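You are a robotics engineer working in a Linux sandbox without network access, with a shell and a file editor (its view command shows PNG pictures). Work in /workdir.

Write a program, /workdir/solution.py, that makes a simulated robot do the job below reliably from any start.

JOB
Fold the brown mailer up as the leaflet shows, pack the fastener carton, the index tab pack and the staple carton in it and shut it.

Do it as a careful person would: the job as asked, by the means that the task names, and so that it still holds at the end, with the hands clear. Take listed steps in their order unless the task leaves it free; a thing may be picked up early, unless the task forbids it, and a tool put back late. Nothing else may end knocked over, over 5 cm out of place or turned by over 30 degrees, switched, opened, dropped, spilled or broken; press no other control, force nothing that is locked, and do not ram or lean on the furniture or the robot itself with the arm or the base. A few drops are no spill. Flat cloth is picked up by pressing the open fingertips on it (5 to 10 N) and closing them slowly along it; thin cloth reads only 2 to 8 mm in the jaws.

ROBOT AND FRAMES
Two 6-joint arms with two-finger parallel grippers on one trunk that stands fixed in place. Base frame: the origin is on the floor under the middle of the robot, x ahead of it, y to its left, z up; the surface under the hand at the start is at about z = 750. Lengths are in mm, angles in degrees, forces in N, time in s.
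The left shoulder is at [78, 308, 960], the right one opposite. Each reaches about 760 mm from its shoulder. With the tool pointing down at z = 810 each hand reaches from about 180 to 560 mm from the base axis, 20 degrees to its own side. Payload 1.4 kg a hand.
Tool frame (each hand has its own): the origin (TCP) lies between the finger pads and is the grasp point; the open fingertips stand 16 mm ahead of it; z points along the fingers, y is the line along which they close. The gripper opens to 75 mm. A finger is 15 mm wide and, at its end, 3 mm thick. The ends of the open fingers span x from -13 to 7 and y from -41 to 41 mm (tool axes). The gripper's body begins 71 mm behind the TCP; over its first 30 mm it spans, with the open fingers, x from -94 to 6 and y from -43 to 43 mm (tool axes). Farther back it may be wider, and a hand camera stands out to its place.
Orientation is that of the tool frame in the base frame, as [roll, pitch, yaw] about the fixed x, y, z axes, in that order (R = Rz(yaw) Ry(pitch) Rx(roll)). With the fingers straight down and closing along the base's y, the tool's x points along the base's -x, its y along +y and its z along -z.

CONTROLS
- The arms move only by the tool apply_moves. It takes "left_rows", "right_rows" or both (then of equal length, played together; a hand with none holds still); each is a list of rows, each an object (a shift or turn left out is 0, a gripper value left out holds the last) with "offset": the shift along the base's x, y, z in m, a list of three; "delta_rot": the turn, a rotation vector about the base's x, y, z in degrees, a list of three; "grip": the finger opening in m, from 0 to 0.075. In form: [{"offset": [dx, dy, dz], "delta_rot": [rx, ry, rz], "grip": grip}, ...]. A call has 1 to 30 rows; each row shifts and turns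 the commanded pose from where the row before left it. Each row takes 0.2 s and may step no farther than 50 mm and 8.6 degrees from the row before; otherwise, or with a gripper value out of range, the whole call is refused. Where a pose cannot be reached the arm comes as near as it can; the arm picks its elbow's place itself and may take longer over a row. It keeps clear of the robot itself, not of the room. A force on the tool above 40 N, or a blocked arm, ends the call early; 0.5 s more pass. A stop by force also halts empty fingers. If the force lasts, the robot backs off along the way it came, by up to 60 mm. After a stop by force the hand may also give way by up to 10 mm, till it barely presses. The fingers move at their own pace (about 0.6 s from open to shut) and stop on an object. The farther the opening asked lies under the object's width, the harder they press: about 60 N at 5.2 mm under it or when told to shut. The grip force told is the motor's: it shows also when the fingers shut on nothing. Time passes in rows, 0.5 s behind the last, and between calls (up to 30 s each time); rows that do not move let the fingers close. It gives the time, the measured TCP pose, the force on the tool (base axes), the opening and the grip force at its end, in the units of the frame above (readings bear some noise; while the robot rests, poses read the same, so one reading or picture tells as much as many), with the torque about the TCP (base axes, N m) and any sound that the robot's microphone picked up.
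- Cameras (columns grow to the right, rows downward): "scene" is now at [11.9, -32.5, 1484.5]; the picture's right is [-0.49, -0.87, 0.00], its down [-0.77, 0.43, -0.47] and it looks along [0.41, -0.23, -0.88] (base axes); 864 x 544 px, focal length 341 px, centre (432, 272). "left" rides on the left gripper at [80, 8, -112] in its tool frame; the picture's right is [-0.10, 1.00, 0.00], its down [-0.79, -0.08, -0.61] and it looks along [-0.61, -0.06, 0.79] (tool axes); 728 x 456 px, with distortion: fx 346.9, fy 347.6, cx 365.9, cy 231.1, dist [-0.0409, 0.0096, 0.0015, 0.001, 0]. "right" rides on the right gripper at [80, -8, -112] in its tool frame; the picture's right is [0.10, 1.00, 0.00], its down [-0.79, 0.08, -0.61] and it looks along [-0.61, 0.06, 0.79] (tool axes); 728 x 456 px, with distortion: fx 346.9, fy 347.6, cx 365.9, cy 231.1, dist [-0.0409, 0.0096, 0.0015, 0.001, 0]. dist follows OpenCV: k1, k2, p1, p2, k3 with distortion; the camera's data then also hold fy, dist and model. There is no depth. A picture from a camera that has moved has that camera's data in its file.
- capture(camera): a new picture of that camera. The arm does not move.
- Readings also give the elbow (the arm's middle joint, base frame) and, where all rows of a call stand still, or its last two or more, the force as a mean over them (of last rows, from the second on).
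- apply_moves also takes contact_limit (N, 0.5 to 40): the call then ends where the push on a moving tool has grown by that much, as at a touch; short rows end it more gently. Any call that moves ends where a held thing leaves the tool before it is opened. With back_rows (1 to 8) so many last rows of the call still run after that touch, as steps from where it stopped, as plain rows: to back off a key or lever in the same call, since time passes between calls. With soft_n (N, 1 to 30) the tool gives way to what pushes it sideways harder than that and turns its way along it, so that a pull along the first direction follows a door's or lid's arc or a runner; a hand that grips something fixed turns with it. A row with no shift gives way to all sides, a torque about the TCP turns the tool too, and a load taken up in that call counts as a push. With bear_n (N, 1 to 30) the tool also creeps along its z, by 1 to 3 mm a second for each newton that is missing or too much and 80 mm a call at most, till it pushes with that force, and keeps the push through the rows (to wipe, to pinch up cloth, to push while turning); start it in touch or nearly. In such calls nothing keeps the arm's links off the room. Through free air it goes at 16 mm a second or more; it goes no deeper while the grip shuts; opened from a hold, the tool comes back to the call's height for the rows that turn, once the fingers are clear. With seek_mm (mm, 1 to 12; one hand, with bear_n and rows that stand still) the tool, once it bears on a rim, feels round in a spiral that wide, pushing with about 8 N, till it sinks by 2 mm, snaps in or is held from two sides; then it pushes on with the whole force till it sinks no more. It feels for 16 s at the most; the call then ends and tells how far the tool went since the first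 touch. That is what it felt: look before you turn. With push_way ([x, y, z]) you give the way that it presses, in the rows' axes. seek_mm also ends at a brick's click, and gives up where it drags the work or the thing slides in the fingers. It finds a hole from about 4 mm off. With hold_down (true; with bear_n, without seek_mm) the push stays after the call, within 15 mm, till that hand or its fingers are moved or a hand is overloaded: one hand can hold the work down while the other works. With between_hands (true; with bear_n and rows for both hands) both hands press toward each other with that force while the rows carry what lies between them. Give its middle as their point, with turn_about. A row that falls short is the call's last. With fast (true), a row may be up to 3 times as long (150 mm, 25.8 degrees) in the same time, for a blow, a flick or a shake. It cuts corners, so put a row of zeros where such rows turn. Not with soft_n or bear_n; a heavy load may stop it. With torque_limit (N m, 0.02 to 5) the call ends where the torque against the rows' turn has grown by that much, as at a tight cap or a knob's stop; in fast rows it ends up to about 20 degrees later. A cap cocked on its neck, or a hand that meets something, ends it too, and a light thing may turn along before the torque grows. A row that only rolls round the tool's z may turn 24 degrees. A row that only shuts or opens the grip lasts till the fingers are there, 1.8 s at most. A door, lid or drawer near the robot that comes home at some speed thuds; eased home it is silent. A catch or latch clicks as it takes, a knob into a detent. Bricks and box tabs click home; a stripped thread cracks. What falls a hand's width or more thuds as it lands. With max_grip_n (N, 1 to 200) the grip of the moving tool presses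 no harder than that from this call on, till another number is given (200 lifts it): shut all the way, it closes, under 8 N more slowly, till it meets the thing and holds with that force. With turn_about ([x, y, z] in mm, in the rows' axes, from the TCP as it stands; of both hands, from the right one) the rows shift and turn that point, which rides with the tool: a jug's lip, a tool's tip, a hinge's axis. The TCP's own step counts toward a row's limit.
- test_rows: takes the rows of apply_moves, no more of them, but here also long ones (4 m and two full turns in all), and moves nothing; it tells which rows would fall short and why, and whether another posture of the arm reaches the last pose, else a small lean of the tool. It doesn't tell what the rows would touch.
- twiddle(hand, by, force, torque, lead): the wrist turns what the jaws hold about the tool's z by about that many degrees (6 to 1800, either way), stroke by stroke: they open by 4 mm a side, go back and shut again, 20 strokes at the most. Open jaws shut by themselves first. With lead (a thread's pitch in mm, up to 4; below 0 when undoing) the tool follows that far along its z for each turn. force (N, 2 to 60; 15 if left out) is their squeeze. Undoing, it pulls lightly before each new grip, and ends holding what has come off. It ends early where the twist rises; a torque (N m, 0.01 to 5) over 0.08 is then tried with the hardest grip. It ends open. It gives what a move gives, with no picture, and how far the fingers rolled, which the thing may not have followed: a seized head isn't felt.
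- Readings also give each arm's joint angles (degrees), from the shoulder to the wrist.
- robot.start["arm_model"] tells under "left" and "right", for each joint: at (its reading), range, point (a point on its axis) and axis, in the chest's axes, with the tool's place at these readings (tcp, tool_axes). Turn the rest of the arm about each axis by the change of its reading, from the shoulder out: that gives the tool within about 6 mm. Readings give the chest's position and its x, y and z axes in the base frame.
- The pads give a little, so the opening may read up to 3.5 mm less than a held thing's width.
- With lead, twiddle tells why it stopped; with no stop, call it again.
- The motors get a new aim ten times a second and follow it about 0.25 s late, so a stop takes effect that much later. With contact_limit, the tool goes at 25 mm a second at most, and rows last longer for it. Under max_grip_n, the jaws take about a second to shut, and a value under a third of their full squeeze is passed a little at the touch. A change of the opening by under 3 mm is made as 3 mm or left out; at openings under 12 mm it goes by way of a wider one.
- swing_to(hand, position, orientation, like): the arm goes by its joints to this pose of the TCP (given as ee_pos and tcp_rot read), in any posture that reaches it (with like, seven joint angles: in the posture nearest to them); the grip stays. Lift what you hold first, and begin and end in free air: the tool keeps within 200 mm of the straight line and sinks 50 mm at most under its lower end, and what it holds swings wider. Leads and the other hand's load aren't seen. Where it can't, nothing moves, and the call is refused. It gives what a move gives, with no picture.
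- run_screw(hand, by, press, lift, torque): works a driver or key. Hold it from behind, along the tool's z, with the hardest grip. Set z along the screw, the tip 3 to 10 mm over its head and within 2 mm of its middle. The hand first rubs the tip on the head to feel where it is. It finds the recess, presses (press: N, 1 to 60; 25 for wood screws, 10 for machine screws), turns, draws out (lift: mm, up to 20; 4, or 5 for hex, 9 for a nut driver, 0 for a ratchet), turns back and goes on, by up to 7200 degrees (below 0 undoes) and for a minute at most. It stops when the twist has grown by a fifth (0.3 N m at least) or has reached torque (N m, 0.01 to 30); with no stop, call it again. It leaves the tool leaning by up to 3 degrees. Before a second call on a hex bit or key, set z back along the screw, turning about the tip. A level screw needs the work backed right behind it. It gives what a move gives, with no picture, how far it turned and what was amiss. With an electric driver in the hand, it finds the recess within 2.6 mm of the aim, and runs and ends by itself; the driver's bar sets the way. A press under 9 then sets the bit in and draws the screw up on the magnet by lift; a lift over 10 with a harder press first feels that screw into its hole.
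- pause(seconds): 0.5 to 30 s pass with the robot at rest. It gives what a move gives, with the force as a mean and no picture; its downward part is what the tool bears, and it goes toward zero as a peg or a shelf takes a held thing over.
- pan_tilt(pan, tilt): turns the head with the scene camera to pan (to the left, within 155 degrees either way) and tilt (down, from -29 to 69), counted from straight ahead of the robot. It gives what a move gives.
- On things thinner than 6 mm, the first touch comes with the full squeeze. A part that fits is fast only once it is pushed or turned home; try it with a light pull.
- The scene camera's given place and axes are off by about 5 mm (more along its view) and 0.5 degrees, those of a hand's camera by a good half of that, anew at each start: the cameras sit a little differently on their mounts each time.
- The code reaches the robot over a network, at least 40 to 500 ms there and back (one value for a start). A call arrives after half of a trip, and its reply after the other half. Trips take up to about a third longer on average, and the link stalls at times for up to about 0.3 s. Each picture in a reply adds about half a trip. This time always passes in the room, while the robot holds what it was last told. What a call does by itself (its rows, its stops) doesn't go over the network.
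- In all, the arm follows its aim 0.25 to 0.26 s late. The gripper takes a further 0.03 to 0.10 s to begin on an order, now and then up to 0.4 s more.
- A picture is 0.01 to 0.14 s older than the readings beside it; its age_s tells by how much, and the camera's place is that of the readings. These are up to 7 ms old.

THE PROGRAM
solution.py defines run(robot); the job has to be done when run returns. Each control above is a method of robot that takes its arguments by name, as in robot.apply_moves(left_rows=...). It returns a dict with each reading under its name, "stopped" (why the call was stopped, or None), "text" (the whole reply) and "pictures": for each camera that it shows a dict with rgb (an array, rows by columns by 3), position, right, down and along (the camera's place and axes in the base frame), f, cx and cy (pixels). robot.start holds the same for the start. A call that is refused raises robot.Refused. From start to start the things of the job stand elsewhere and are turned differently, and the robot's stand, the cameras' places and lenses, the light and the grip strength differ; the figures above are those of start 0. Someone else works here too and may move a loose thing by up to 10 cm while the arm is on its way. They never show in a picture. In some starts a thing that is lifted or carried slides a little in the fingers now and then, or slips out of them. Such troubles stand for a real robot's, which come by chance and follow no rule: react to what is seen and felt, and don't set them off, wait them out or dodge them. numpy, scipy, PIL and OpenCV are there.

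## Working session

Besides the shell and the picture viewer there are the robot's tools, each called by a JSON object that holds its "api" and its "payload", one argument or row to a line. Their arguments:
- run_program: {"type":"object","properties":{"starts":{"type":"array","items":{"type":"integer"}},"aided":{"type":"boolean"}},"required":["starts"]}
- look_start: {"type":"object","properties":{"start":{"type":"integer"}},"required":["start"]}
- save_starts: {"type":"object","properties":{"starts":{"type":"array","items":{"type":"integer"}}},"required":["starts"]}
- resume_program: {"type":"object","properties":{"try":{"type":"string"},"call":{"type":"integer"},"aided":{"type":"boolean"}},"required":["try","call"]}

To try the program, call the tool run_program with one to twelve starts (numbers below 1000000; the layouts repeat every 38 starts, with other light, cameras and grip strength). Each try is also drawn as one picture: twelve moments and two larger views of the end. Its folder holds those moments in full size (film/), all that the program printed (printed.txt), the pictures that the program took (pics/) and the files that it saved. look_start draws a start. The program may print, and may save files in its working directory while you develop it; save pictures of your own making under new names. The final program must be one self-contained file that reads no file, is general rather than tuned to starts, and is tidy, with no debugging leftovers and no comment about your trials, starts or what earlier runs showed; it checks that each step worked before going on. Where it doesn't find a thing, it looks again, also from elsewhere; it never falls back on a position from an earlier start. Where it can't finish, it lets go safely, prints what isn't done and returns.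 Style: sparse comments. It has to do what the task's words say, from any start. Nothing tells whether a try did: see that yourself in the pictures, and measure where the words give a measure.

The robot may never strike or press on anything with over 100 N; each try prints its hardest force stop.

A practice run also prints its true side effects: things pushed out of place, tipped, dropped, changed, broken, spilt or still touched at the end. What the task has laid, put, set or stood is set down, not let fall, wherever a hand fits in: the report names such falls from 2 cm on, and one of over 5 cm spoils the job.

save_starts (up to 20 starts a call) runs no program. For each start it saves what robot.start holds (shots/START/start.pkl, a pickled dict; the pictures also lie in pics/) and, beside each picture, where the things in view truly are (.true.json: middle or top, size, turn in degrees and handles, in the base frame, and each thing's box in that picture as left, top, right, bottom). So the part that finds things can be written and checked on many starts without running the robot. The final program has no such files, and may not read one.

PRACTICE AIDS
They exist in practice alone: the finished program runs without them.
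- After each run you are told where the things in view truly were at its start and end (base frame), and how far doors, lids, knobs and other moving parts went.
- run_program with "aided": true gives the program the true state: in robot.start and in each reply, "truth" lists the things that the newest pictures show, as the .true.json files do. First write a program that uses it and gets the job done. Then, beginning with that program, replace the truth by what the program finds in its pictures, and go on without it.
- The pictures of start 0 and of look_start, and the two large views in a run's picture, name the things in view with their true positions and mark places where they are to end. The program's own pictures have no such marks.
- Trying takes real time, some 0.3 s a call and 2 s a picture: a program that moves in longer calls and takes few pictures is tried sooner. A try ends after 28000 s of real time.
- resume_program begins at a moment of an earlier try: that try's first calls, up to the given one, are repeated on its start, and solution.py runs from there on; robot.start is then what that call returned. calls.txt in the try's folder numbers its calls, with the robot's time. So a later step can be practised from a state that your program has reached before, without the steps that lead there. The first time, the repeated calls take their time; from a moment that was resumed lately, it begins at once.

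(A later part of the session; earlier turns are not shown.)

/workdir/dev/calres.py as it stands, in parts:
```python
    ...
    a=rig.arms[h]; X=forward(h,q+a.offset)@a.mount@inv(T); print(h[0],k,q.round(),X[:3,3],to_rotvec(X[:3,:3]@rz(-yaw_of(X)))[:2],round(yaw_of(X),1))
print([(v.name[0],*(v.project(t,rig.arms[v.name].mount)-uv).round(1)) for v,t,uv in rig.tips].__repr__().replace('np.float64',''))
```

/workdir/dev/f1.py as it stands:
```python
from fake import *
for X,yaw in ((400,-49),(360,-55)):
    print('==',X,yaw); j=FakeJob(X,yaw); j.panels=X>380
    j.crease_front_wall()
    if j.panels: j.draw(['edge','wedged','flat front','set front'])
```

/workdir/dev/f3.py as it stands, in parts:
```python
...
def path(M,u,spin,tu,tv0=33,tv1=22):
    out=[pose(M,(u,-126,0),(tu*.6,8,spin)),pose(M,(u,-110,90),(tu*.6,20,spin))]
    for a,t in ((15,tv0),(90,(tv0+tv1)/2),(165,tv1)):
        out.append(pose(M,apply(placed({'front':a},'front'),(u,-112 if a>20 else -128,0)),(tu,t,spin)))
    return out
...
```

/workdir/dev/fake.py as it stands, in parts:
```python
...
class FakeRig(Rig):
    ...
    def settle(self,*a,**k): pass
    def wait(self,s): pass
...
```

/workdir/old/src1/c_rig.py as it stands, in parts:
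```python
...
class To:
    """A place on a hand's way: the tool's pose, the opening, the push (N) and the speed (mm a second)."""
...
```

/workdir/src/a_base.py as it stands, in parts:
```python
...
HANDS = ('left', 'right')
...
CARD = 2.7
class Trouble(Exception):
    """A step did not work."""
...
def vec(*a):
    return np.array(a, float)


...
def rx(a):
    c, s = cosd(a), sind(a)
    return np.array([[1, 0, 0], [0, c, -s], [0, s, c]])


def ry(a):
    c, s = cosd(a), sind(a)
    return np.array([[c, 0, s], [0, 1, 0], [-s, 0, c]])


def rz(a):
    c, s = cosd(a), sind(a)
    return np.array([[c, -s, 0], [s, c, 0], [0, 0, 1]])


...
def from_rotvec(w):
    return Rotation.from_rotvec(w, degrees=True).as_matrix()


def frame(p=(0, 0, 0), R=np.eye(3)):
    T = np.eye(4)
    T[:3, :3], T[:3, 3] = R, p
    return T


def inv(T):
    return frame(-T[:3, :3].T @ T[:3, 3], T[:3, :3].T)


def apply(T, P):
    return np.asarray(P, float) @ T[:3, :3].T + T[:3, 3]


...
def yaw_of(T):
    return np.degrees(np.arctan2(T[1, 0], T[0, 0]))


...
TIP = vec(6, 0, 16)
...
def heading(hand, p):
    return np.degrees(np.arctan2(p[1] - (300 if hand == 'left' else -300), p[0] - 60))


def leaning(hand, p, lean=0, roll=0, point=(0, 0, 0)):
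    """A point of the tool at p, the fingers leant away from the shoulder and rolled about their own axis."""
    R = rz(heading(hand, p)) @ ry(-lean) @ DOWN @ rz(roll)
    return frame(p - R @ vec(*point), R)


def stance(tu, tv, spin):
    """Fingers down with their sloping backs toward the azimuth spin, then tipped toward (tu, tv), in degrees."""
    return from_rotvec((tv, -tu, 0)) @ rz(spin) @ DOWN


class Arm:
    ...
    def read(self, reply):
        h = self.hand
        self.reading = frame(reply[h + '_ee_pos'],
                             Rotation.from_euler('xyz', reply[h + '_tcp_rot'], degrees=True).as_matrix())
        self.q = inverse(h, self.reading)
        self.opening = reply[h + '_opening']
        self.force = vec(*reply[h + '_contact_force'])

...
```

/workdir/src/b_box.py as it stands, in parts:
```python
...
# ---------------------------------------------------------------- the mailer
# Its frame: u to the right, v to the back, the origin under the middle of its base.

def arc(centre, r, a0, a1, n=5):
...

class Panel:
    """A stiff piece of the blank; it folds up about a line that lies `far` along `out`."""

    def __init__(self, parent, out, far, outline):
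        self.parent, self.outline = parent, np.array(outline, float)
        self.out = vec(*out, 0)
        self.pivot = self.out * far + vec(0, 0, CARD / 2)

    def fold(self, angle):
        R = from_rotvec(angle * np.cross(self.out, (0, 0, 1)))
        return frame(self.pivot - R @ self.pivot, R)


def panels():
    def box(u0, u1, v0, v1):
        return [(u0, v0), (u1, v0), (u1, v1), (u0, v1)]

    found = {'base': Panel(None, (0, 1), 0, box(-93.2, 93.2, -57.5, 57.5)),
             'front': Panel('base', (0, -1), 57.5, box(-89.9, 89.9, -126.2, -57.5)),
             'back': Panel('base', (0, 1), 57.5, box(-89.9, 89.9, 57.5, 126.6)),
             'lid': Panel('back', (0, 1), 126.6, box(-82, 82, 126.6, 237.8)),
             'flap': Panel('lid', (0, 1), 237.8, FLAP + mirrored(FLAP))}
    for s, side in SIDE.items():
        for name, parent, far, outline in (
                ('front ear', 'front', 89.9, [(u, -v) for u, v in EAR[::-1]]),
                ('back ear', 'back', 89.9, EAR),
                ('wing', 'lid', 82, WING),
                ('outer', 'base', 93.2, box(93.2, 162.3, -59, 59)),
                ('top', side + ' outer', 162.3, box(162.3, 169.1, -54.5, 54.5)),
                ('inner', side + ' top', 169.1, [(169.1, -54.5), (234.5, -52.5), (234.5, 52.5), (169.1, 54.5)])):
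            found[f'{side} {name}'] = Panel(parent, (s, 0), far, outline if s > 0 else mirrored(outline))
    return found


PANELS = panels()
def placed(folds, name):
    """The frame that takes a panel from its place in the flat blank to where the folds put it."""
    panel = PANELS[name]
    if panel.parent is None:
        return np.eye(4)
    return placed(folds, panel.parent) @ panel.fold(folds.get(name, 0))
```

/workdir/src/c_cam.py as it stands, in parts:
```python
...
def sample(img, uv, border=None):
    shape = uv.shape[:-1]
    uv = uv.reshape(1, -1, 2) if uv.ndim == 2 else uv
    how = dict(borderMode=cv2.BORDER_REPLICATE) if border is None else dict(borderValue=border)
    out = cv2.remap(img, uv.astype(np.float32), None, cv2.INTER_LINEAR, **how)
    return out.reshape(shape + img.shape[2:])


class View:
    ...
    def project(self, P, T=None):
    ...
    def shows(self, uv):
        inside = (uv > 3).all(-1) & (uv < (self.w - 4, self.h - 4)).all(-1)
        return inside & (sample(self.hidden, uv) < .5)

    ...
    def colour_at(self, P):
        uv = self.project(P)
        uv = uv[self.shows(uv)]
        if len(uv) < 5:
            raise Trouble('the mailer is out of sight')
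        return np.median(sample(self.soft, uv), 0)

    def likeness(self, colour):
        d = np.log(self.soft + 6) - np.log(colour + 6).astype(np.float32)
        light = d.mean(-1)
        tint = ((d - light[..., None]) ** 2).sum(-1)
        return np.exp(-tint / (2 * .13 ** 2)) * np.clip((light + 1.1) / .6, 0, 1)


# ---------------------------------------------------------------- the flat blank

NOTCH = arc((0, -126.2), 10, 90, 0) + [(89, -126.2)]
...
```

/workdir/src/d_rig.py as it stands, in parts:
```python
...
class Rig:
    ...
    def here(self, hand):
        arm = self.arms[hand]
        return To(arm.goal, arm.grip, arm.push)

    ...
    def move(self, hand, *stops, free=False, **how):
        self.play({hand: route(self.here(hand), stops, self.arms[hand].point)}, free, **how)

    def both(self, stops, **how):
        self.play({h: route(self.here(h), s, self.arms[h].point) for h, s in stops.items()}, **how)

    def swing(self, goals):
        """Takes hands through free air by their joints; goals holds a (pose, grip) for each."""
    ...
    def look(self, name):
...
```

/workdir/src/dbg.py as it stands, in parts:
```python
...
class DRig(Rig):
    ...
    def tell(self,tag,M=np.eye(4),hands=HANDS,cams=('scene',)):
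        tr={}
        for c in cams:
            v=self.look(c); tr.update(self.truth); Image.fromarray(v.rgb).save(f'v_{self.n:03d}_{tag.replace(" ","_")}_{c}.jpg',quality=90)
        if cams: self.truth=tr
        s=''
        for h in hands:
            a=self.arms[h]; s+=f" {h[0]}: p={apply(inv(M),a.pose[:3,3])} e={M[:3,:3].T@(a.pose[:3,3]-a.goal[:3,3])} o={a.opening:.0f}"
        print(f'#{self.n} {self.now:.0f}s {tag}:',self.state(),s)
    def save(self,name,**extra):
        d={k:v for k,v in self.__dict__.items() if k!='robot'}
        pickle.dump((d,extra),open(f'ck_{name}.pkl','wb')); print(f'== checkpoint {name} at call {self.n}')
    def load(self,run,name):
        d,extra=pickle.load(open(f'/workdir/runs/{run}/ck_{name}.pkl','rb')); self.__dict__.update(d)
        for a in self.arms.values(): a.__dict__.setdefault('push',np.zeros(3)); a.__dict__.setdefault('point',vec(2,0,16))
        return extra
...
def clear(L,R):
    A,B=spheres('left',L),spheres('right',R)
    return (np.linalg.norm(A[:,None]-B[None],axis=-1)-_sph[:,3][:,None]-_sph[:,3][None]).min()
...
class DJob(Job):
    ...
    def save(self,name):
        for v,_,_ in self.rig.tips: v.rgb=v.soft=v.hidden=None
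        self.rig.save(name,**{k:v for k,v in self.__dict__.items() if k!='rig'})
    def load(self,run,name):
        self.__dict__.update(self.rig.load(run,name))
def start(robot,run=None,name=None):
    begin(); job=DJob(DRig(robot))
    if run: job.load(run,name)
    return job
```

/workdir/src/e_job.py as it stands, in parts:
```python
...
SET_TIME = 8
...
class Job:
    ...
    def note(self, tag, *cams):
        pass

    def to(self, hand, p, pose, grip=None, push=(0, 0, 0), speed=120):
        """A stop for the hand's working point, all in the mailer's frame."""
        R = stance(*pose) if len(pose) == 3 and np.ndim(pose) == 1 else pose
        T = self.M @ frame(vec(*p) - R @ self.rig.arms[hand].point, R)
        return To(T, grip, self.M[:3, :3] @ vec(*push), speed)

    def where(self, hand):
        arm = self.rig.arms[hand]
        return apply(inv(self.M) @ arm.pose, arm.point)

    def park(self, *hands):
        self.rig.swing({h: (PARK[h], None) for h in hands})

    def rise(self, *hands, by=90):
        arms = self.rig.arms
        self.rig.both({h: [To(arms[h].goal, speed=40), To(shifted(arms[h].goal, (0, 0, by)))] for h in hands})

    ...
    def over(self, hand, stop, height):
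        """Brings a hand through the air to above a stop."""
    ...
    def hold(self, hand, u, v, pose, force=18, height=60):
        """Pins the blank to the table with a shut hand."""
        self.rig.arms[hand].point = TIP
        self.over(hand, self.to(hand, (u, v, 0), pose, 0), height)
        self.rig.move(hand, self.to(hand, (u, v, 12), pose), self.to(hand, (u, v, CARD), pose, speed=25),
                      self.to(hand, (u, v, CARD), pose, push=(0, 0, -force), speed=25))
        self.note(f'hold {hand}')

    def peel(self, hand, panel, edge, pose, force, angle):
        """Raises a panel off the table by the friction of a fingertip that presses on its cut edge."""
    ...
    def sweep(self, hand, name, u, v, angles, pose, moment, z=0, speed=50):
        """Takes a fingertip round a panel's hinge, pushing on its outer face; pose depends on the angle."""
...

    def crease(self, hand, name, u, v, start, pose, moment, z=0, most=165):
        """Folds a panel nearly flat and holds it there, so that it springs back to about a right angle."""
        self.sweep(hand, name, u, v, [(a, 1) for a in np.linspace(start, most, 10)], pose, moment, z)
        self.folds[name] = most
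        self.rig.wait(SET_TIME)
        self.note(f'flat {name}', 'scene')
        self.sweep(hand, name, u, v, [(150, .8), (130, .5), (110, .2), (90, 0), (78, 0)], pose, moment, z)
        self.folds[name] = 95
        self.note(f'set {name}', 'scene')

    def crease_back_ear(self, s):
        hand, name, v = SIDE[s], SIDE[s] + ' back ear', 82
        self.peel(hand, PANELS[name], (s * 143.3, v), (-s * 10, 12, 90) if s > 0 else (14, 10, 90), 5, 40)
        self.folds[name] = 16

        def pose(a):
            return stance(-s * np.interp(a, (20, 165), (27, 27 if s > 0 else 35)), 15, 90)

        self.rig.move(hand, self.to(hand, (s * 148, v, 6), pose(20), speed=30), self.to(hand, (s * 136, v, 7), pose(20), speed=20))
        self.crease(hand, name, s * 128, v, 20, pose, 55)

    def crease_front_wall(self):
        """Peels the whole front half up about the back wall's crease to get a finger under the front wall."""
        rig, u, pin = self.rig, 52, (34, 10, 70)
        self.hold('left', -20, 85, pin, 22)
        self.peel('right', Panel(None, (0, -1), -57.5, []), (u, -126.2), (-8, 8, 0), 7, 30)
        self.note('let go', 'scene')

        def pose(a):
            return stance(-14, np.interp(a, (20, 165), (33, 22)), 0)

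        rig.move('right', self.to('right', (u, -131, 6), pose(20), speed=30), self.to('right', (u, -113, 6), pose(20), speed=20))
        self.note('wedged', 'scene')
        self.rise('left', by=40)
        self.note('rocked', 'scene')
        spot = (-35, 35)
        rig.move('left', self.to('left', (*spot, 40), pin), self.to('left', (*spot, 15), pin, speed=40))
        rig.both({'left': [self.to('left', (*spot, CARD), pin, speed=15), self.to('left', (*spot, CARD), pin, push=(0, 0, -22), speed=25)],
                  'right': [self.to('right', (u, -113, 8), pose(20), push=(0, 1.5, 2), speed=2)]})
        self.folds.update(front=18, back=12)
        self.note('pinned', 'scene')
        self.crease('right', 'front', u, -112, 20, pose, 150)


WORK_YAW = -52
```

View /workdir/dev/v.png

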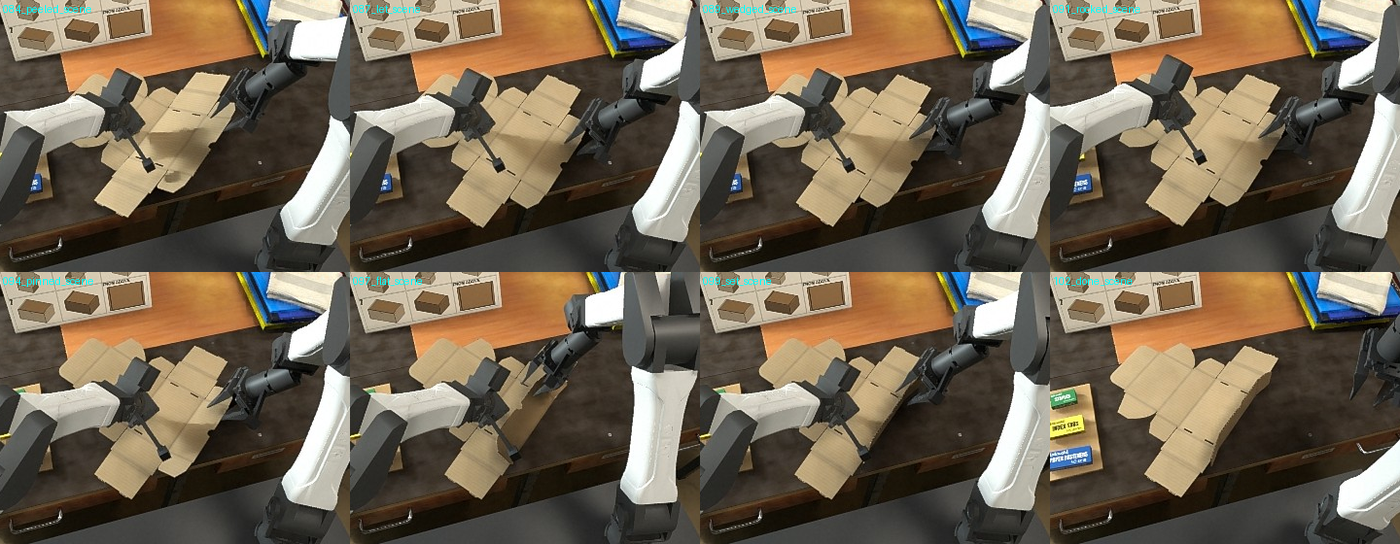

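```bash
cd /workdir; python3 - <<'E'
s=open('src/b_box.py').read()
a=s.index('class Panel:'); b=s.index('def panels():')
s=s[:a]+'''class Panel:
    """A stiff piece of the blank; it folds up about a line that lies `far` along `out`."""

    def __init__(self, parent, out, far, outline):
        self.parent, self.outline = parent, np.array(outline, float)
        self.out = vec(*out, 0)
        self.pivot = self.out * far + vec(0, 0, CARD / 2)

    def fold(self, angle):
        R = rx(angle * self.out[1]) if self.out[1] else ry(-angle * self.out[0])
        return frame(self.pivot - R @ self.pivot, R)

    def sides(self):
        """Both ends and the outward normal of each side."""
        A, B = self.outline, np.roll(self.outline, -1, 0)
        N = (B - A)[:, ::-1] * (1, -1) / np.linalg.norm(B - A, axis=1, keepdims=True)
        return A, B, N


'''+s[b:]
s=s.replace("found = {'base': Panel(None, (0, 1), 0, box","found = {'base': Panel(None, (0, -1), -57.5, box")
s=s.replace("""    if panel.parent is None:
        return np.eye(4)
    return placed(folds, panel.parent) @ panel.fold(folds.get(name, 0))""","""    T = panel.fold(folds.get(name, 0))
    return T if panel.parent is None else placed(folds, panel.parent) @ T""")
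s=s.replace("# Its frame: u to the right, v to the back, the origin under the middle of its base.","# Its frame: u to the right, v to the back, the origin under the middle of its base.\n# The base's own fold is how far it is tipped up about its back crease.")
open('src/b_box.py','w').write(s)
s=open('src/e_job.py').read()
s=s.replace("Panel(None, (0, -1), -57.5, [])","PANELS['base']")
open('src/e_job.py','w').write(s)
s=open('src/c_cam.py').read()
s+='''

# ---------------------------------------------------------------- the mailer at any stage

def rims(step=5):
    """Points round each panel: owner, place, outward normal, and the panel whose crease it lies on."""
    found = []
    for k, (name, panel) in enumerate(PANELS.items()):
        for a, b, n in zip(*panel.sides()):
            count = round(np.linalg.norm(b - a) / step)
            for p in a + (b - a) * (np.arange(count)[:, None] + .5) / max(count, 1):
                crease = -1
                for j, (other, o) in enumerate(PANELS.items()):
                    on_line = o.outline[np.abs((o.outline - o.pivot[:2]) @ o.out[:2]) < .1] @ np.abs(o.out[1::-1])
                    if (name in (other, o.parent) and o.parent and abs((p - o.pivot[:2]) @ o.out[:2]) < .1
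                            and on_line.min() < p @ np.abs(o.out[1::-1]) < on_line.max()):
                        crease = j
                found.append((k, *p, CARD / 2, *n, 0, crease))
    found = np.array(found)
    return found[:, 0].astype(int), found[:, 1:4], found[:, 4:7], found[:, 7].astype(int)


RIM_OWNER, RIM_POINT, RIM_NORMAL, RIM_CREASE = rims()
NAMES = list(PANELS)
SIDES = [panel.sides() for panel in PANELS.values()]


def frames_of(M, folds):
    T = {None: M}
    for name, panel in PANELS.items():
        T[name] = T[panel.parent] @ panel.fold(folds.get(name, 0))
    return np.array([T[name] for name in NAMES])


def carried(F, P):
    return np.einsum('nij,nj->ni', F[:, :3, :3], P) + F[:, :3, 3]


def first_hit(F, eye, P):
    """The panel that the ray from the eye through each point meets first, or -1."""
    near, which = np.full(len(P), np.inf), np.full(len(P), -1)
    for k, (T, (A, _, N)) in enumerate(zip(F, SIDES)):
        o, d = apply(inv(T), eye), (P - eye) @ T[:3, :3]
        t = (np.copysign(CARD / 2, o[2]) + CARD / 2 - o[2]) / (d[:, 2] + 1e-9)
        inside = ((o[:2] + t[:, None] * d[:, :2]) @ N.T < (A * N).sum(1) + .6).all(1)
        hit = inside & (t > 0) & (t < near)
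        near[hit], which[hit] = t[hit], k
    return which


class Edges:
    """The mailer's edges that should show in a picture."""

    def __init__(self, view, M, folds, only=None):
        F, eye = frames_of(M, folds), view.T[:3, 3]
        bent = np.array([abs(folds.get(name, 0)) > 30 for name in NAMES] + [True])
        keep = bent[RIM_CREASE] & (True if only is None else np.isin(RIM_OWNER, [NAMES.index(n) for n in only]))
        owner, local, outward = RIM_OWNER[keep], RIM_POINT[keep], RIM_NORMAL[keep]
        P, face = carried(F[owner], local), F[owner, :3, 2]
        out = np.einsum('nij,nj->ni', F[owner, :3, :3], outward)
        ray = (P - eye) / np.linalg.norm(P - eye, axis=1, keepdims=True)
        across = np.cross(ray, np.cross(face, out))
        across *= np.sign((across * out).sum(1, keepdims=True)) / (np.linalg.norm(across, axis=1, keepdims=True) + 1e-9)
        lift = CARD / 2 * np.sign((across * face).sum(1))
        P, local = P + lift[:, None] * face, local + lift[:, None] * (0, 0, 1)
        pixel = np.linalg.norm(P - eye, axis=1, keepdims=True) / view.f[0]
        own = first_hit(F, eye, P - (CARD + pixel) * across) == owner
        beyond = first_hit(F, eye, P + (1.5 + 2 * pixel) * across)
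        alike = (beyond >= 0) & (np.abs((F[beyond, :3, 2] * face).sum(1)) > .94)
        uv = view.project(P)
        keep = own & ~alike & view.shows(uv)
        self.owner, self.local, self.uv, self.clear = owner[keep], local[keep], uv[keep], beyond[keep] < 0
        along = view.project(P + .5 * np.cross(face, out))[keep] - self.uv
        self.normal = along[:, ::-1] * (1, -1) / (np.linalg.norm(along, axis=1, keepdims=True) + 1e-9)
        self.normal *= np.sign((self.normal * (view.project(P + across)[keep] - self.uv)).sum(1, keepdims=True))
        self.view = view

    def strength(self, s):
        """How much each point's surroundings, s pixels farther out, look like the card's edge."""
        view = self.view
        line = self.uv[:, None] + self.normal[:, None] * np.asarray(s, float)[None, :, None]
        step = self.normal[:, None]
        a, b = sample(view.log, line - step), sample(view.log, line + step)
        inside, outside = sample(view.like, line - 2 * step), sample(view.like, line + 2 * step)
        cut = np.linalg.norm(a - b, axis=-1) * (sample(view.hidden, line) < .5)
        return cut * np.where(self.clear[:, None], np.clip(inside - .7 * outside, 0, 1), inside * outside)

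    def find(self, reach):
        s = np.arange(-reach - 1, reach + 1.1, .5)
        e = self.strength(s)
        i, k = np.arange(len(e)), np.argmax(e * (1 - .4 * (s / reach) ** 2), 1)
        w = np.maximum(e - .6 * e[i, k][:, None], 0) * (np.abs(s[None] - s[k][:, None]) <= 2)
        self.target = self.uv + self.normal * ((w * s).sum(1) / (w.sum(1) + 1e-9))[:, None]
        self.found = (e[i, k] > .05) & (k > 0) & (k < len(s) - 1)

    def miss(self, F):
        return ((self.target - self.view.project(carried(F[self.owner], self.local))) * self.normal).sum(1)

    def score(self):
        return (np.clip(self.strength((-.7, 0, .7)).max(1) / .15, 0, 1) - .4).sum() if len(self.uv) else 0


def family(name):
    return [name] + [n for child, panel in PANELS.items() if panel.parent == name for n in family(child)]


def fit_mailer(views, M, folds, loose, reaches=(6, 4, 3, 2)):
    """Fits the mailer's place and the folds in loose (each with its spread) to pictures."""
    names = [n for n in loose if n in PANELS]
    spread = vec(*[loose.get('place', .01)] * 2, loose.get('place', .01) / 2, *[loose[n] for n in names])

    def state(x):
        return M @ frame((x[0], x[1], 0), rz(x[2])), {**folds, **{n: folds.get(n, 0) + d for n, d in zip(names, x[3:])}}

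    x = 0 * spread
    for reach in reaches:
        edges = [e for e in (Edges(view, *state(x)) for view in views) if len(e.uv)]
        if not edges:
            raise Trouble('the mailer is out of sight')
        for e in edges:
            e.find(reach)

        def miss(x):
            F = frames_of(*state(x))
            return np.concatenate([e.miss(F) for e in edges])

        found, r = np.concatenate([e.found for e in edges]), miss(x)
        J = np.array([(r - miss(x + d)) / .05 for d in .05 * np.eye(len(x))]).T
        step = 0 * x
        for _ in range(4):
            w = found / (1 + ((r - J @ step) / max(.5, reach / 4)) ** 2)
            step = np.linalg.solve(J.T @ (J * w[:, None]) + np.diag(spread ** -2), J.T @ (w * r) - x / spread ** 2)
        x = x + step
    good, owner = found & (np.abs(r - J @ step) < 1), np.concatenate([e.owner for e in edges])
    return *state(x), {n: (good[owner == k].sum(), (owner == k).sum()) for k, n in enumerate(NAMES)}
'''
s=s.replace('''        return np.exp(-tint / (2 * .13 ** 2)) * np.clip((light + 1.1) / .6, 0, 1)
''','''        return np.exp(-tint / (2 * .13 ** 2)) * np.clip((light + 1.1) / .6, 0, 1)

    def learn_card(self, colour):
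        self.log, self.like = np.log(self.soft + 6), self.likeness(colour)
''')
open('src/c_cam.py','w').write(s)
s=open('src/dbg.py').read()
s=s.replace("""quality=90)
        rig.truth=tr
        s=''""","""quality=90)
            v.soft=None; v.hidden=v.hidden.astype(np.uint8); pickle.dump((v,rig.truth,self.M,dict(self.folds)),open(f'v_{rig.n:03d}_{tag.split()[0]}_{c}.pkl','wb'))
        rig.truth=tr
        s=''""")
s+='''
LONG={'front wall':'front','back wall':'back','lid':'lid','tuck flap':'flap'}
for _s in ('left','right'): LONG.update({f'{_s} front ear':f'{_s} front ear',f'{_s} back ear':f'{_s} back ear',f'{_s} outer wall':f'{_s} outer',f'{_s} wall top':f'{_s} top',f'{_s} inner wall':f'{_s} inner',f'{_s} lid wing':f'{_s} wing'})
def true_folds(t): return {v:t[k]['now'] for k,v in LONG.items() if k in t}
def load_view(f):
    v,t,M,folds=pickle.load(open(f,'rb')); v.soft=cv2.GaussianBlur(v.rgb.astype(np.float32),(0,0),.7); v.hidden=v.hidden.astype(np.float32); return v,t,M,folds
def overlay(v,M,folds,z=3,pad=25):
    e=Edges(v,M,folds); e.find(2); lo=np.maximum(e.uv.min(0)-pad,0).astype(int); hi=(e.uv.max(0)+pad).astype(int)
    im=cv2.resize(v.rgb[lo[1]:hi[1],lo[0]:hi[0]],None,fx=z,fy=z,interpolation=cv2.INTER_CUBIC); r=np.abs(e.miss(frames_of(M,folds)))
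    for p,f,d,c in zip(e.uv,e.found,r,e.clear): cv2.circle(im,tuple(((p-lo+.5)*z).astype(int)),1,((0,255,0) if c else (0,255,255)) if f and d<1 else (255,0,0),-1)
    return im
def sheet(ims,cols=3,file='/workdir/dev/v.png',w=None):
    w=w or 1400//cols; ims=[cv2.resize(i,(w,int(i.shape[0]*w/i.shape[1])),interpolation=cv2.INTER_AREA) for i in ims]; h=max(i.shape[0] for i in ims)
    W=np.zeros((h*((len(ims)+cols-1)//cols),w*cols,3),np.uint8)
    for k,i in enumerate(ims): W[k//cols*h:k//cols*h+i.shape[0],k%cols*w:(k%cols+1)*w]=i
    Image.fromarray(W).save(file)
'''
open('src/dbg.py','w').write(s)

s=open('src/e_job.py').read()
a=s.index("    def crease(self, hand"); b=s.index("    def crease_back_ear")
s=s[:a]+'''    def crease(self, hand, name, u, v, start, pose, moment, most=165, last=1):
        """Folds a panel nearly flat and holds it there, so that it springs back to about a right angle."""
        self.sweep(hand, name, u, v, [(a, np.interp(a, (most - 30, most), (1, last))) for a in np.linspace(start, most, 10)], pose, moment)
        self.folds[name] = most
        self.rig.wait(SET_TIME)
        self.note(f'flat {name}', 'scene')
        self.sweep(hand, name, u, v, [(most - 15, .8), (130, .5), (110, .2), (90, 0), (78, 0)], pose, moment)
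        self.folds[name] = 95
        self.note(f'set {name}', 'scene')

'''+s[b:]
a=s.index("    def crease_front_wall")
s=s[:a]+'''    def crease_front_wall(self):
        """Peels the whole front half up about the back wall's crease to get a finger under the front wall."""
        rig, u, pin = self.rig, 52, (34, 10, 70)
        self.hold('left', -20, 85, pin, 22)
        self.peel('right', PANELS['base'], (u, -126.2), (-8, 8, 0), 7, 34)
        self.note('let go', 'scene')

        def pose(a):
            return stance(-14, np.interp(a, (20, 150), (35, 20)), 0)

        rig.move('right', self.to('right', (u, -131, 4), pose(20), speed=30), self.to('right', (u, -116, 4), pose(20), speed=20))
        self.note('wedged', 'scene')
        self.rise('left', by=40)
        self.note('rocked', 'scene')
        spot, pin = (-35, 35), (26, 7, 80)
        rig.move('left', self.to('left', (*spot, 40), pin), self.to('left', (*spot, 15), pin, speed=40),
                 self.to('left', (*spot, CARD), pin, speed=15), self.to('left', (*spot, CARD), pin, push=(0, 0, -24), speed=25))
        self.folds.update(front=15, back=10)
        self.note('pinned', 'scene')
        self.crease('right', 'front', u, -114, 10, pose, 150, 158, 6)


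WORK_YAW = -52
'''
open('src/e_job.py','w').write(s)
E
cd dev; python3 f1.py; cd ..; cat > solution.py <<'E'
import sys; sys.path.insert(0,'/workdir/src')
from dbg import *
def run(robot):
    job=start(robot,'030_start38','placed')
    job.forces=True; job.crease_front_wall(); job.rise(*HANDS); job.park(*HANDS); job.note('done','scene'); job.save('front')
    for h in HANDS:
        job.rig.swing({h:(leaning(h,job.M[:3,3]+rz(heading(h,job.M[:3,3]))@vec(-50,0,130),24,0,TIP),75)}); job.note('view',h); job.park(h)
E
```

```text
== 400 -49
  hold left:  [l:back -1 z16]
  edge:  [l:back -1 z16] [r:front 0 z16]
  wedged:  [r:front -1 z16]
  pinned:  [l:base -1 z16] [r:front 1 z3]
  flat front:  [r:front -0 z16]
== 360 -55
  let go: rroom=21
  wedged: rroom=9
  pinned: lroom=20
  flat front: rroom=24
```

{"api": "resume_program", "payload": {
  "try": "030_start38",
  "call": 74,
  "aided": true
}}

```text
start 38: the program crashed; ended at 283 s after 44 calls; force stops 0; side effects: none; picture: runs/034_start38/film.png
truly, at the start (base frame, mm): brown mailer middle [455.0, -299.0, 751.0], turned -12.0 degrees; fastener carton middle [379.0, 147.0, 766.0], turned -94.0 degrees; brown mailer inside top [456.0, -295.0, 753.0], turned -12.0 degrees; index tab pack middle [464.0, 147.0, 766.0], turned -90.0 degrees; staple carton middle [549.0, 147.0, 766.0], turned -87.0 degrees; brown mailer left outer wall middle [330.0, -272.0, 751.0], turned to -0.0 degrees (shut 90.0, open 0.0); brown mailer left wall top middle [293.0, -264.0, 751.0], turned to -0.0 degrees (shut 90.0, open 0.0); brown mailer left back ear middle [362.0, -186.0, 751.0], turned to 0.0 degrees (shut 90.0, open 0.0); brown mailer left inner wall middle [257.0, -255.0, 751.0], turned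 to -0.0 degrees (shut 90.0, open 0.0); brown mailer left front ear middle [323.0, -363.0, 751.0], turned to -0.0 degrees (shut 90.0, open 0.0); brown mailer left lid wing middle [390.0, -98.0, 751.0], turned to 0.0 degrees (shut 90.0, open 0.0); brown mailer back wall middle [475.0, -209.0, 751.0], turned to -0.0 degrees (shut 90.0, open 0.0); brown mailer front wall middle [435.0, -389.0, 751.0], turned to 0.0 degrees (shut 90.0, open 0.0); brown mailer lid middle [495.0, -121.0, 751.0], turned to 0.0 degrees (shut 90.0, open 0.0); brown mailer right back ear middle [588.0, -236.0, 751.0], turned to 0.0 degrees (shut 90.0, open 0.0); brown mailer right outer wall middle [580.0, -327.0, 751.0], turned to -0.0 degrees (shut 90.0, open 0.0)
truly, at the end (base frame, mm): brown mailer middle [413.0, -230.0, 761.0], turned -50.0 degrees; fastener carton middle [379.0, 147.0, 766.0], turned -94.0 degrees; brown mailer inside top [416.0, -227.0, 762.0], turned -50.0 degrees; index tab pack middle [464.0, 147.0, 766.0], turned -90.0 degrees; staple carton middle [549.0, 147.0, 766.0], turned -87.0 degrees; brown mailer right front ear middle [438.0, -356.0, 805.0], turned to -28.9 degrees (shut 90.0, open 0.0); brown mailer front wall middle [375.0, -263.0, 803.0], turned to 92.1 degrees (shut 90.0, open 0.0); brown mailer left front ear middle [292.0, -187.0, 805.0], turned to -32.4 degrees (shut 90.0, open 0.0); brown mailer right outer wall middle [496.0, -328.0, 761.0], turned to 0.0 degrees (shut 90.0, open 0.0); brown mailer right wall top middle [521.0, -356.0, 761.0], turned to -0.0 degrees (shut 90.0, open 0.0); brown mailer right inner wall middle [545.0, -385.0, 761.0], turned to 0.1 degrees (shut 90.0, open 0.0); brown mailer left outer wall middle [330.0, -133.0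, 761.0], turned to 0.0 degrees (shut 90.0, open 0.0); brown mailer left wall top middle [306.0, -104.0, 761.0], turned to 0.0 degrees (shut 90.0, open 0.0); brown mailer right back ear middle [557.0, -260.0, 752.0], turned to 0.0 degrees (shut 90.0, open 0.0); cleaning drawer middle [413.0, -650.0, 637.0], slid to 0.0 (shut 0.0, open 270.0); brown mailer back wall middle [483.0, -171.0, 752.0], turned to 9.0 degrees (shut 90.0, open 0.0)
truly, parts that move: brown mailer left outer wall turns from 90 (shut) to 0 (open) degrees: -0 at the start, -0 to 3.8 on the way, 0 at the end; brown mailer left wall top turns from 90 (shut) to 0 (open) degrees: -0 at the start, -0 to -0 on the way, 0 at the end; brown mailer left back ear turns from 90 (shut) to 0 (open) degrees: 0 at the start, 0 to 0.1 on the way, 0.1 at the end; brown mailer left inner wall turns from 90 (shut) to 0 (open) degrees: -0 at the start, -0 to -0 on the way, -0 at the end; brown mailer left front ear turns from 90 (shut) to 0 (open) degrees: -0 at the start, -59.2 to -0 on the way, -32.4 at the end; brown mailer left lid wing turns from 90 (shut) to 0 (open) degrees: 0 at the start, 0 to 0.1 on the way, 0.1 at the end; brown mailer back wall turns from 90 (shut) to 0 (open) degrees: -0 at the start, -0 to 33.5 on the way, 9 at the end; brown mailer front wall turns from 90 (shut) to 0 (open) degrees: 0 at the start, 0 to 155.3 on the way, 92.1 at the end
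Traceback (most recent call last):
  File "solution.py", line 7, in run
    job.rig.swing({h:(leaning(h,job.M[:3,3]+rz(heading(h,job.M[:3,3]))@vec(-50,0,130),24,0,TIP),75)}); job.note('view',h); job.park(h)
    ~~~~~~~~~~~~~^^^^^^^^^^^^^^^^^^^^^^^^^^^^^^^^^^^^^^^^^^^^^^^^^^^^^^^^^^^^^^^^^^^^^^^^^^^^^^^^^^^^
  File "/workdir/src/d_rig.py", line 113, in swing
    self.play(paths, free=True)
    ~~~~~~~~~^^^^^^^^^^^^^^^^^^
  File "/workdir/src/d_rig.py", line 53, in play
    raise Trouble(f'the {h} arm cannot reach {row.T[:3, 3].round()} {q.round()}')
a_base.Trouble: the left arm cannot reach [459. -17. 967.] [38. 57. 21. 80. 90.  1.]
```

```bash
cd /workdir; dev/o; cat > dev/v1.py <<'E'
import sys; sys.path.insert(0,'/workdir/src')
from dbg import *
import glob
run=sorted(glob.glob('/workdir/runs/*'))[-1]; ims=[]
for f in sorted(glob.glob(run+'/v_*.pkl'))[-5:]:
    v,t,M,folds=load_view(f); tf=true_folds(t)
    v.learn_card(v.colour_at(apply(M,BLANK_FACE))); t0=time.time()
    g={**folds,'base':5,'back':8,'left front ear':-12,'right front ear':-12}
    M2,F,sup=fit_mailer([v],M,g,{'place':8,'base':6,'back':6,'front':8,'left front ear':10,'right front ear':10},(6,4,3,2) if v.name=='scene' else (24,16,10,6,4,3))
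    print(f[-22:],f'{time.time()-t0:.1f}s',apply(inv(M),M2[:3,3]),round(yaw_of(M2)-yaw_of(M),1),{k:(round(a,1),tf.get(k)) for k,a in F.items()},t['brown mailer']['tilt'],np.sum(list(sup.values()),0))
    ims.append(overlay(v,M2,F,3 if v.name=='scene' else 1))
sheet(ims[1:],2)
E
python3 dev/v1.py | sed 's/np.float64//g'
```

```text
#76 190s hold left: M=411,-229,752 -50 t0   L[-30.6  79.4 -10.5]o0 F[-0.3  0.5 24.1]
#83 201s edge: M=411,-229,752 -50 t0   L[-31.1  73.8 -12.4]o0 F[-5.3  2.6 25.8] R[  53.5 -124.8    1.5]o40 F[-2.4 -7.2  1.4]
#85 206s peeled 17.5: M=411,-229,752 -50 t0   L[-30.8  73.7 -11.9]o0 F[-4.3  3.9 25. ] R[ 59.8 -72.4 106. ]o40 F[-1.7 -0.5 -2.4]
#92 219s edge: M=411,-229,752 -50 t0   L[-31.3  73.8 -12.9]o0 F[-4.9  2.  24.3] R[  51.3 -124.9    1.9]o41 F[-2.  -8.3  0.8]
#94 224s peeled 16.7: M=412,-230,752 -50 t1 B=0.7  L[-31.1  73.9 -12.6]o0 F[-5.1  3.5 24.5] R[ 61.2 -72.3 107.6]o40 F[ 0.   0.6 -2.3]
#99 234s edge: M=412,-230,752 -50 t1 B=0.6  L[-29.7  73.9 -10.5]o0 F[-1.5  2.5 24.9] R[  54.9 -123.9    1.6]o41 F[-2.5 -8.3  2.7]
#101 239s peeled 8.1: M=420,-224,783 -50 t34 F=7.4 B=33.5 lo=3.8 ro=3.5  L[-29.5  74.3 -10.4]o0 F[-3.5  3.1 25.2] R[ 55.6 -86.  102.6]o40 F[ 0.2 -2.6 -1.5]
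#104 244s let go: M=412,-230,758 -50 t7 F=0.6 B=6.9 lo=1.5 ro=1.4  L[-30.1  79.8 -11.1]o0 F[-1.2 -0.5 24.9] R[  50.8 -135.9   10.3]o40 F[0.  0.6 1.5]
#106 247s wedged: M=412,-230,758 -50 t7 F=0.6 B=6.9 lo=1.5 ro=1.4  L[-30.1  79.8 -11.2]o0 F[-2.   0.2 24.9] R[  54.2 -117.     3.9]o40 F[-1.6 -1.2  2.6]
#108 250s rocked: M=413,-230,759 -50 t8 F=0.6 B=7.6 lo=1.0 ro=1.0  L[-17.4  82.5  40.5]o0 F[ 0.6  0.1 -2.4] R[  54.8 -115.9    3.7]o40 F[-1.5 -1.6  1.5]
#110 256s pinned: M=412,-230,752 -50 t1 F=12.6 B=8.6 lo=0.7 ro=0.7  L[-44.4  32.  -12.7]o0 F[-0.5  0.5 23.7] R[  55.5 -115.5    3.2]o40 F[-2.  -2.8  1.5]
#113 270s flat front: M=412,-230,751 -50 t0 F=155.3 B=8.6 lfe=-59.2 rfe=-53.2  L[-44.   32.1 -12.9]o0 F[-0.9  0.3 24.4] R[ 55.2 -10.3  22.7]o40 F[-2.  -8.5 16.2]
#115 273s set front: M=412,-230,751 -50 t0 F=92.1 B=8.6 lfe=-32.4 rfe=-28.9  L[-44.1  32.  -13. ]o0 F[-1.9  0.8 26.7] R[ 52.7 -72.   54.2]o40 F[ 3.9  3.2 -1.6]
#118 283s done: M=413,-230,761 -50 t9 F=92.1 B=9.0 lfe=-32.4 rfe=-28.9 
== checkpoint front at call 118
  File "solution.py", line 7, in run
    job.rig.swing({h:(leaning(h,job.M[:3,3]+rz(heading(h,job.M[:3,3]))@vec(-50,0,130),24,0,TIP),75)}); job.note('view',h); job.park(h)
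    ~~~~~~~~~~~~~^^^^^^^^^^^^^^^^^^^^^^^^^^^^^^^^^^^^^^^^^^^^^^^^^^^^^^^^^^^^^^^^^^^^^^^^^^^^^^^^^^^^
  File "/workdir/src/d_rig.py", line 113, in swing
    self.play(paths, free=True)
    ~~~~~~~~~^^^^^^^^^^^^^^^^^^
  File "/workdir/src/d_rig.py", line 53, in play
    raise Trouble(f'the {h} arm cannot reach {row.T[:3, 3].round()} {q.round()}')
v_108_rocked_scene.pkl 0.0s [2.2 0.3 0. ] 0.4 {'base': ((7.7), None), 'back': ((7.4), 7.6), 'left front ear': ((-0.3), None), 'right front ear': ((0.7), 0.0), 'front': ((-1.2), 0.6)} 8 [251 351]
v_110_pinned_scene.pkl 0.0s [1.7 0.1 0. ] 0.5 {'front': ((11.3), 12.6), 'back': ((9.1), 8.6), 'base': ((1.3), None), 'left front ear': ((-0.5), 0.0), 'right front ear': ((-0.9), 0.0)} 1 [275 353]
8/v_113_flat_scene.pkl 0.0s [1.1 0.1 0. ] 0.5 {'front': ((153.6), 155.3), 'back': ((8.1), 8.6), 'base': ((-0.5), None), 'left front ear': ((-14.0), -59.2), 'right front ear': ((-21.1), -53.2)} 0 [255 412]
38/v_115_set_scene.pkl 0.0s [ 1.6 -0.1  0. ] 0.6 {'front': ((106.9), 92.1), 'back': ((7.8), 8.6), 'base': ((-0.4), None), 'left front ear': ((-3.8), -32.4), 'right front ear': ((-8.3), -28.9)} 0 [252 405]
8/v_118_done_scene.pkl 0.0s [2.5 0.5 0. ] 0.5 {'front': ((92.4), 92.1), 'back': ((8.3), 9.0), 'base': ((8.3), None), 'left front ear': ((-6.9), -32.4), 'right front ear': ((-29.2), -28.9)} 9 [366 400]
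```

View /workdir/dev/v.png

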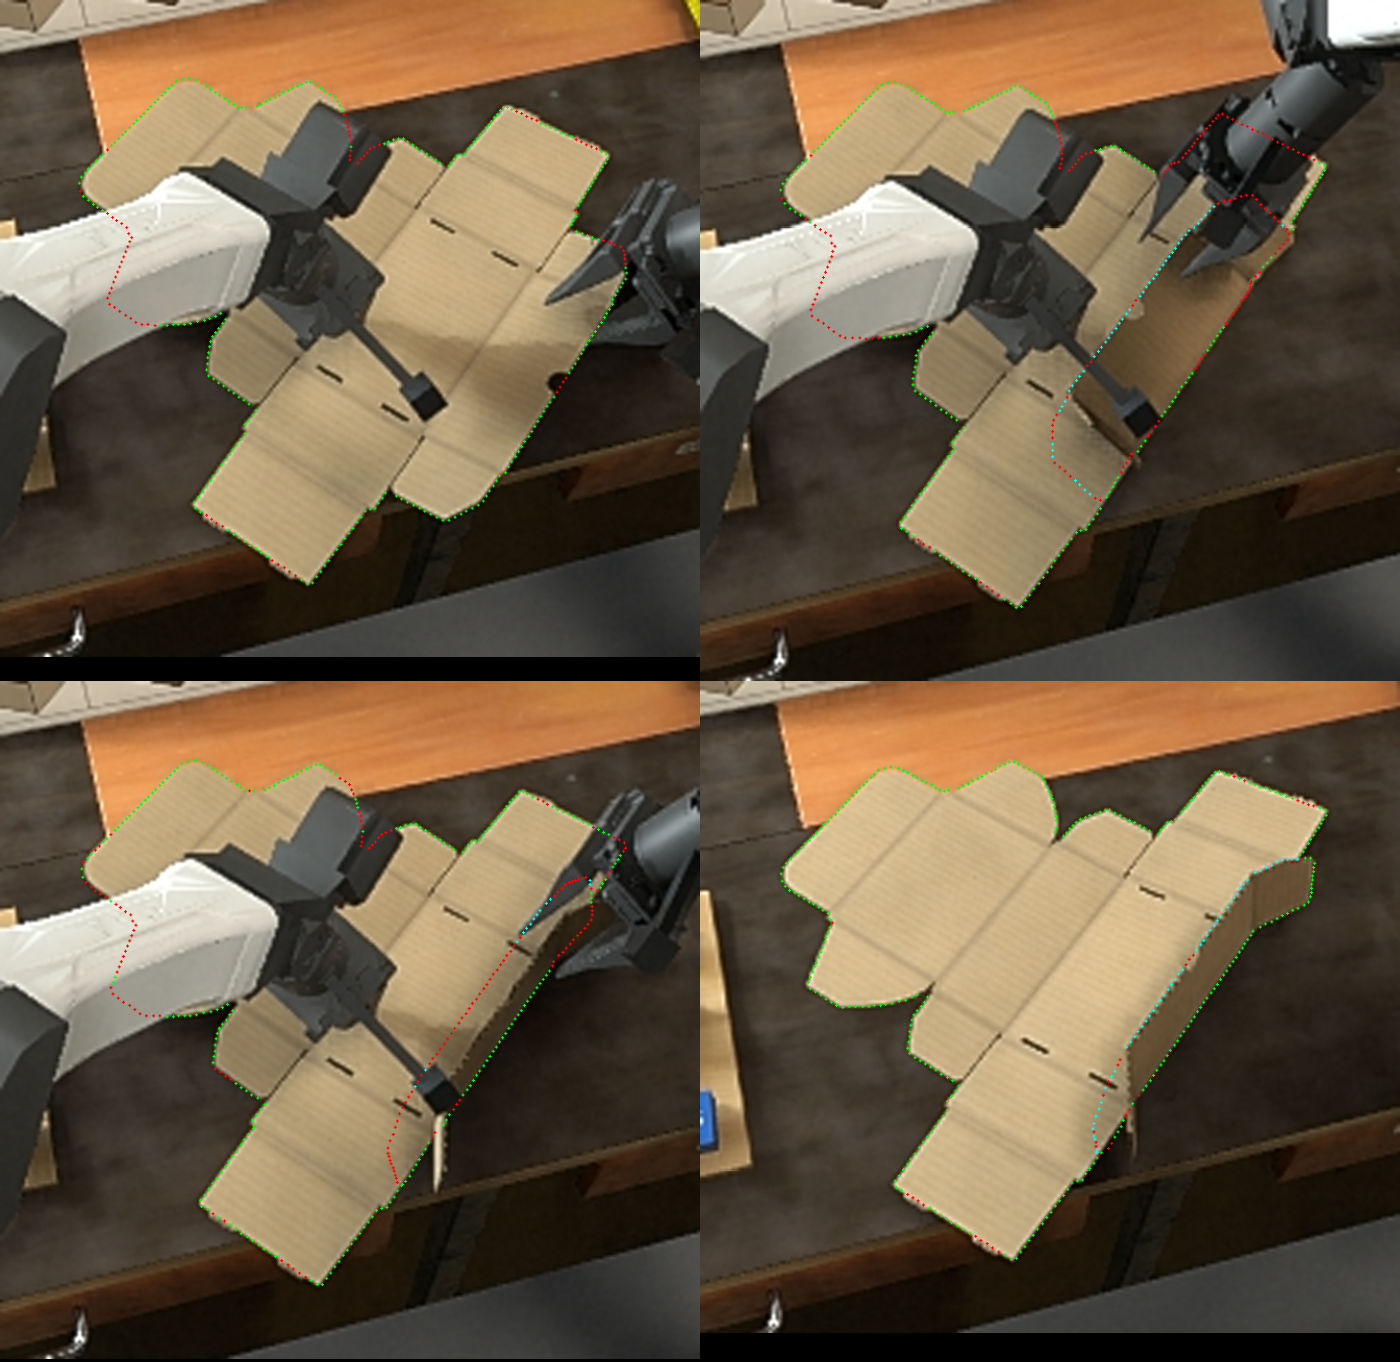

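```bash
cd /workdir; cat > solution.py <<'E'
import sys; sys.path.insert(0,'/workdir/src')
from dbg import *
def trial(self,u,pose,force,down,grip=40):
    hand='right'; panel=PANELS['base']; rig,out,edge=self.rig,panel.out,vec(u,-126.2,0); R=stance(*pose)
    rig.arms[hand].point=vec(6 if R[2,0]<0 else -2,grip/2*np.sign(R[:,1]@out),16); lever=184
    pin=rig.here('left'); braced=To(pin.T,push=pin.push+self.M[:3,:3]@(.6*force*out),speed=10)
    def pressing(a,speed):
        T=panel.fold(a); return self.to(hand,apply(T,edge),from_rotvec(a/2*np.cross((0,0,1),out))@R,push=T[:3,:3]@(-force*out+(0,0,min(a/7,1.4))),speed=speed)
    rig.move(hand,self.to(hand,edge+8*out+(0,0,8),R,grip,speed=70)); rig.settle(hand)
    rig.move(hand,self.to(hand,edge+7*out,R,push=(0,0,-down),speed=18),self.to(hand,edge,R,push=(0,0,-down),speed=18))
    rig.both({hand:[self.to(hand,edge,R,push=-force*out+(0,0,-down),speed=10)],'left':[braced]}); w=self.where(hand)
    rig.move(hand,pressing(0,5),pressing(1.6,6),pressing(3.8,12),pressing(13,50))
    p=apply(inv(panel.fold(13)),self.where(hand)); rig.look('scene'); B=rig.truth['back wall']['now']
    rig.both({hand:[To(pressing(13,0).T,speed=12)],'left':[To(pin.T,push=pin.push,speed=12)]})
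    rig.move(hand,self.to(hand,edge+9*out+(0,0,14),R,speed=50))
    return f'{"OK" if B>6 else "--"} B={B:.1f} v{w[1]+126.2:.1f} z{w[2]:.1f} s{p[1]+126.2:.1f}'
def run(robot):
    job=start(robot,'030_start38','placed'); job.hold('left',-20,85,(34,10,70),22)
    job.rig.arms['right'].point=TIP; job.over('right',job.to('right',(52,-140,0),(0,8,0),40),60)
    for pose,force,down,grip in (((-8,8,0),7,1,40),((6,7,-6),7,1,40),((6,7,-6),7,3,40),((6,7,-6),5,3,40),((0,7,0),7,3,40),((-8,8,6),7,3,40),((6,14,-6),7,3,40),((5,4,-6),7,3,70)):
        print(pose,force,down,' | '.join(trial(job,u,pose,force,down,grip) for u in (45,58,50,62)))
    job.note('end','scene')
E
```

```text
(no output)
```

{"api": "resume_program", "payload": {
  "try": "030_start38",
  "call": 74,
  "aided": true
}}

```text
start 38: the program ran to its end; ended at 621 s after 274 calls; force stops 0; side effects: mailer back is still touched; picture: runs/035_start38/film.png
truly, at the start (base frame, mm): brown mailer middle [455.0, -299.0, 751.0], turned -12.0 degrees; fastener carton middle [379.0, 147.0, 766.0], turned -94.0 degrees; brown mailer inside top [456.0, -295.0, 753.0], turned -12.0 degrees; index tab pack middle [464.0, 147.0, 766.0], turned -90.0 degrees; staple carton middle [549.0, 147.0, 766.0], turned -87.0 degrees; brown mailer left outer wall middle [330.0, -272.0, 751.0], turned to -0.0 degrees (shut 90.0, open 0.0); brown mailer left wall top middle [293.0, -264.0, 751.0], turned to -0.0 degrees (shut 90.0, open 0.0); brown mailer left back ear middle [362.0, -186.0, 751.0], turned to 0.0 degrees (shut 90.0, open 0.0); brown mailer left inner wall middle [257.0, -255.0, 751.0], turned to -0.0 degrees (shut 90.0, open 0.0); brown mailer left front ear middle [323.0,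 -363.0, 751.0], turned to -0.0 degrees (shut 90.0, open 0.0); brown mailer left lid wing middle [390.0, -98.0, 751.0], turned to 0.0 degrees (shut 90.0, open 0.0); brown mailer back wall middle [475.0, -209.0, 751.0], turned to -0.0 degrees (shut 90.0, open 0.0); brown mailer front wall middle [435.0, -389.0, 751.0], turned to 0.0 degrees (shut 90.0, open 0.0); brown mailer lid middle [495.0, -121.0, 751.0], turned to 0.0 degrees (shut 90.0, open 0.0); brown mailer right back ear middle [588.0, -236.0, 751.0], turned to 0.0 degrees (shut 90.0, open 0.0); brown mailer right outer wall middle [580.0, -327.0, 751.0], turned to -0.0 degrees (shut 90.0, open 0.0)
truly, at the end (base frame, mm): brown mailer middle [419.0, -233.0, 752.0], turned -46.0 degrees; fastener carton middle [379.0, 147.0, 766.0], turned -94.0 degrees; brown mailer inside top [422.0, -230.0, 753.0], turned -46.0 degrees; index tab pack middle [464.0, 147.0, 766.0], turned -90.0 degrees; staple carton middle [549.0, 147.0, 766.0], turned -87.0 degrees; brown mailer back wall middle [485.0, -169.0, 751.0], turned to 0.0 degrees (shut 90.0, open 0.0); brown mailer front wall middle [353.0, -297.0, 752.0], turned to 0.3 degrees (shut 90.0, open 0.0); brown mailer right front ear middle [434.0, -379.0, 752.0], turned to 0.0 degrees (shut 90.0, open 0.0); brown mailer left back ear middle [404.0, -87.0, 752.0], turned to 0.2 degrees (shut 90.0, open 0.0); brown mailer lid middle [550.0, -106.0, 751.0], turned to 0.0 degrees (shut 90.0, open 0.0); brown mailer left lid wing middle [475.0, -29.0, 752.0], turned to 0.1 degrees (shut 90.0, open 0.0); brown mailer right outer wall middle [508.0, -325.0, 752.0], turned to 0.1 degrees (shut 90.0, open 0.0); brown mailer left outer wall middle [330.0, -141.0, 752.0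], turned to 0.1 degrees (shut 90.0, open 0.0); brown mailer right back ear middle [564.0, -253.0, 752.0], turned to 0.1 degrees (shut 90.0, open 0.0); brown mailer right wall top middle [534.0, -352.0, 752.0], turned to -0.2 degrees (shut 90.0, open 0.0); brown mailer left wall top middle [304.0, -114.0, 752.0], turned to -0.1 degrees (shut 90.0, open 0.0)
truly, parts that move: brown mailer left outer wall turns from 90 (shut) to 0 (open) degrees: -0 at the start, -0 to 2.1 on the way, 0.1 at the end; brown mailer left wall top turns from 90 (shut) to 0 (open) degrees: -0 at the start, -0.2 to -0 on the way, -0.1 at the end; brown mailer left back ear turns from 90 (shut) to 0 (open) degrees: 0 at the start, 0 to 0.2 on the way, 0.2 at the end; brown mailer left inner wall turns from 90 (shut) to 0 (open) degrees: -0 at the start, -0 to -0 on the way, -0 at the end; brown mailer left front ear turns from 90 (shut) to 0 (open) degrees: -0 at the start, -0.1 to 0.5 on the way, 0.1 at the end; brown mailer left lid wing turns from 90 (shut) to 0 (open) degrees: 0 at the start, 0 to 0.1 on the way, 0.1 at the end; brown mailer back wall turns from 90 (shut) to 0 (open) degrees: -0 at the start, -0 to 11.6 on the way, 0 at the end; brown mailer front wall turns from 90 (shut) to 0 (open) degrees: 0 at the start, 0 to 5.3 on the way, 0.3 at the end
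```

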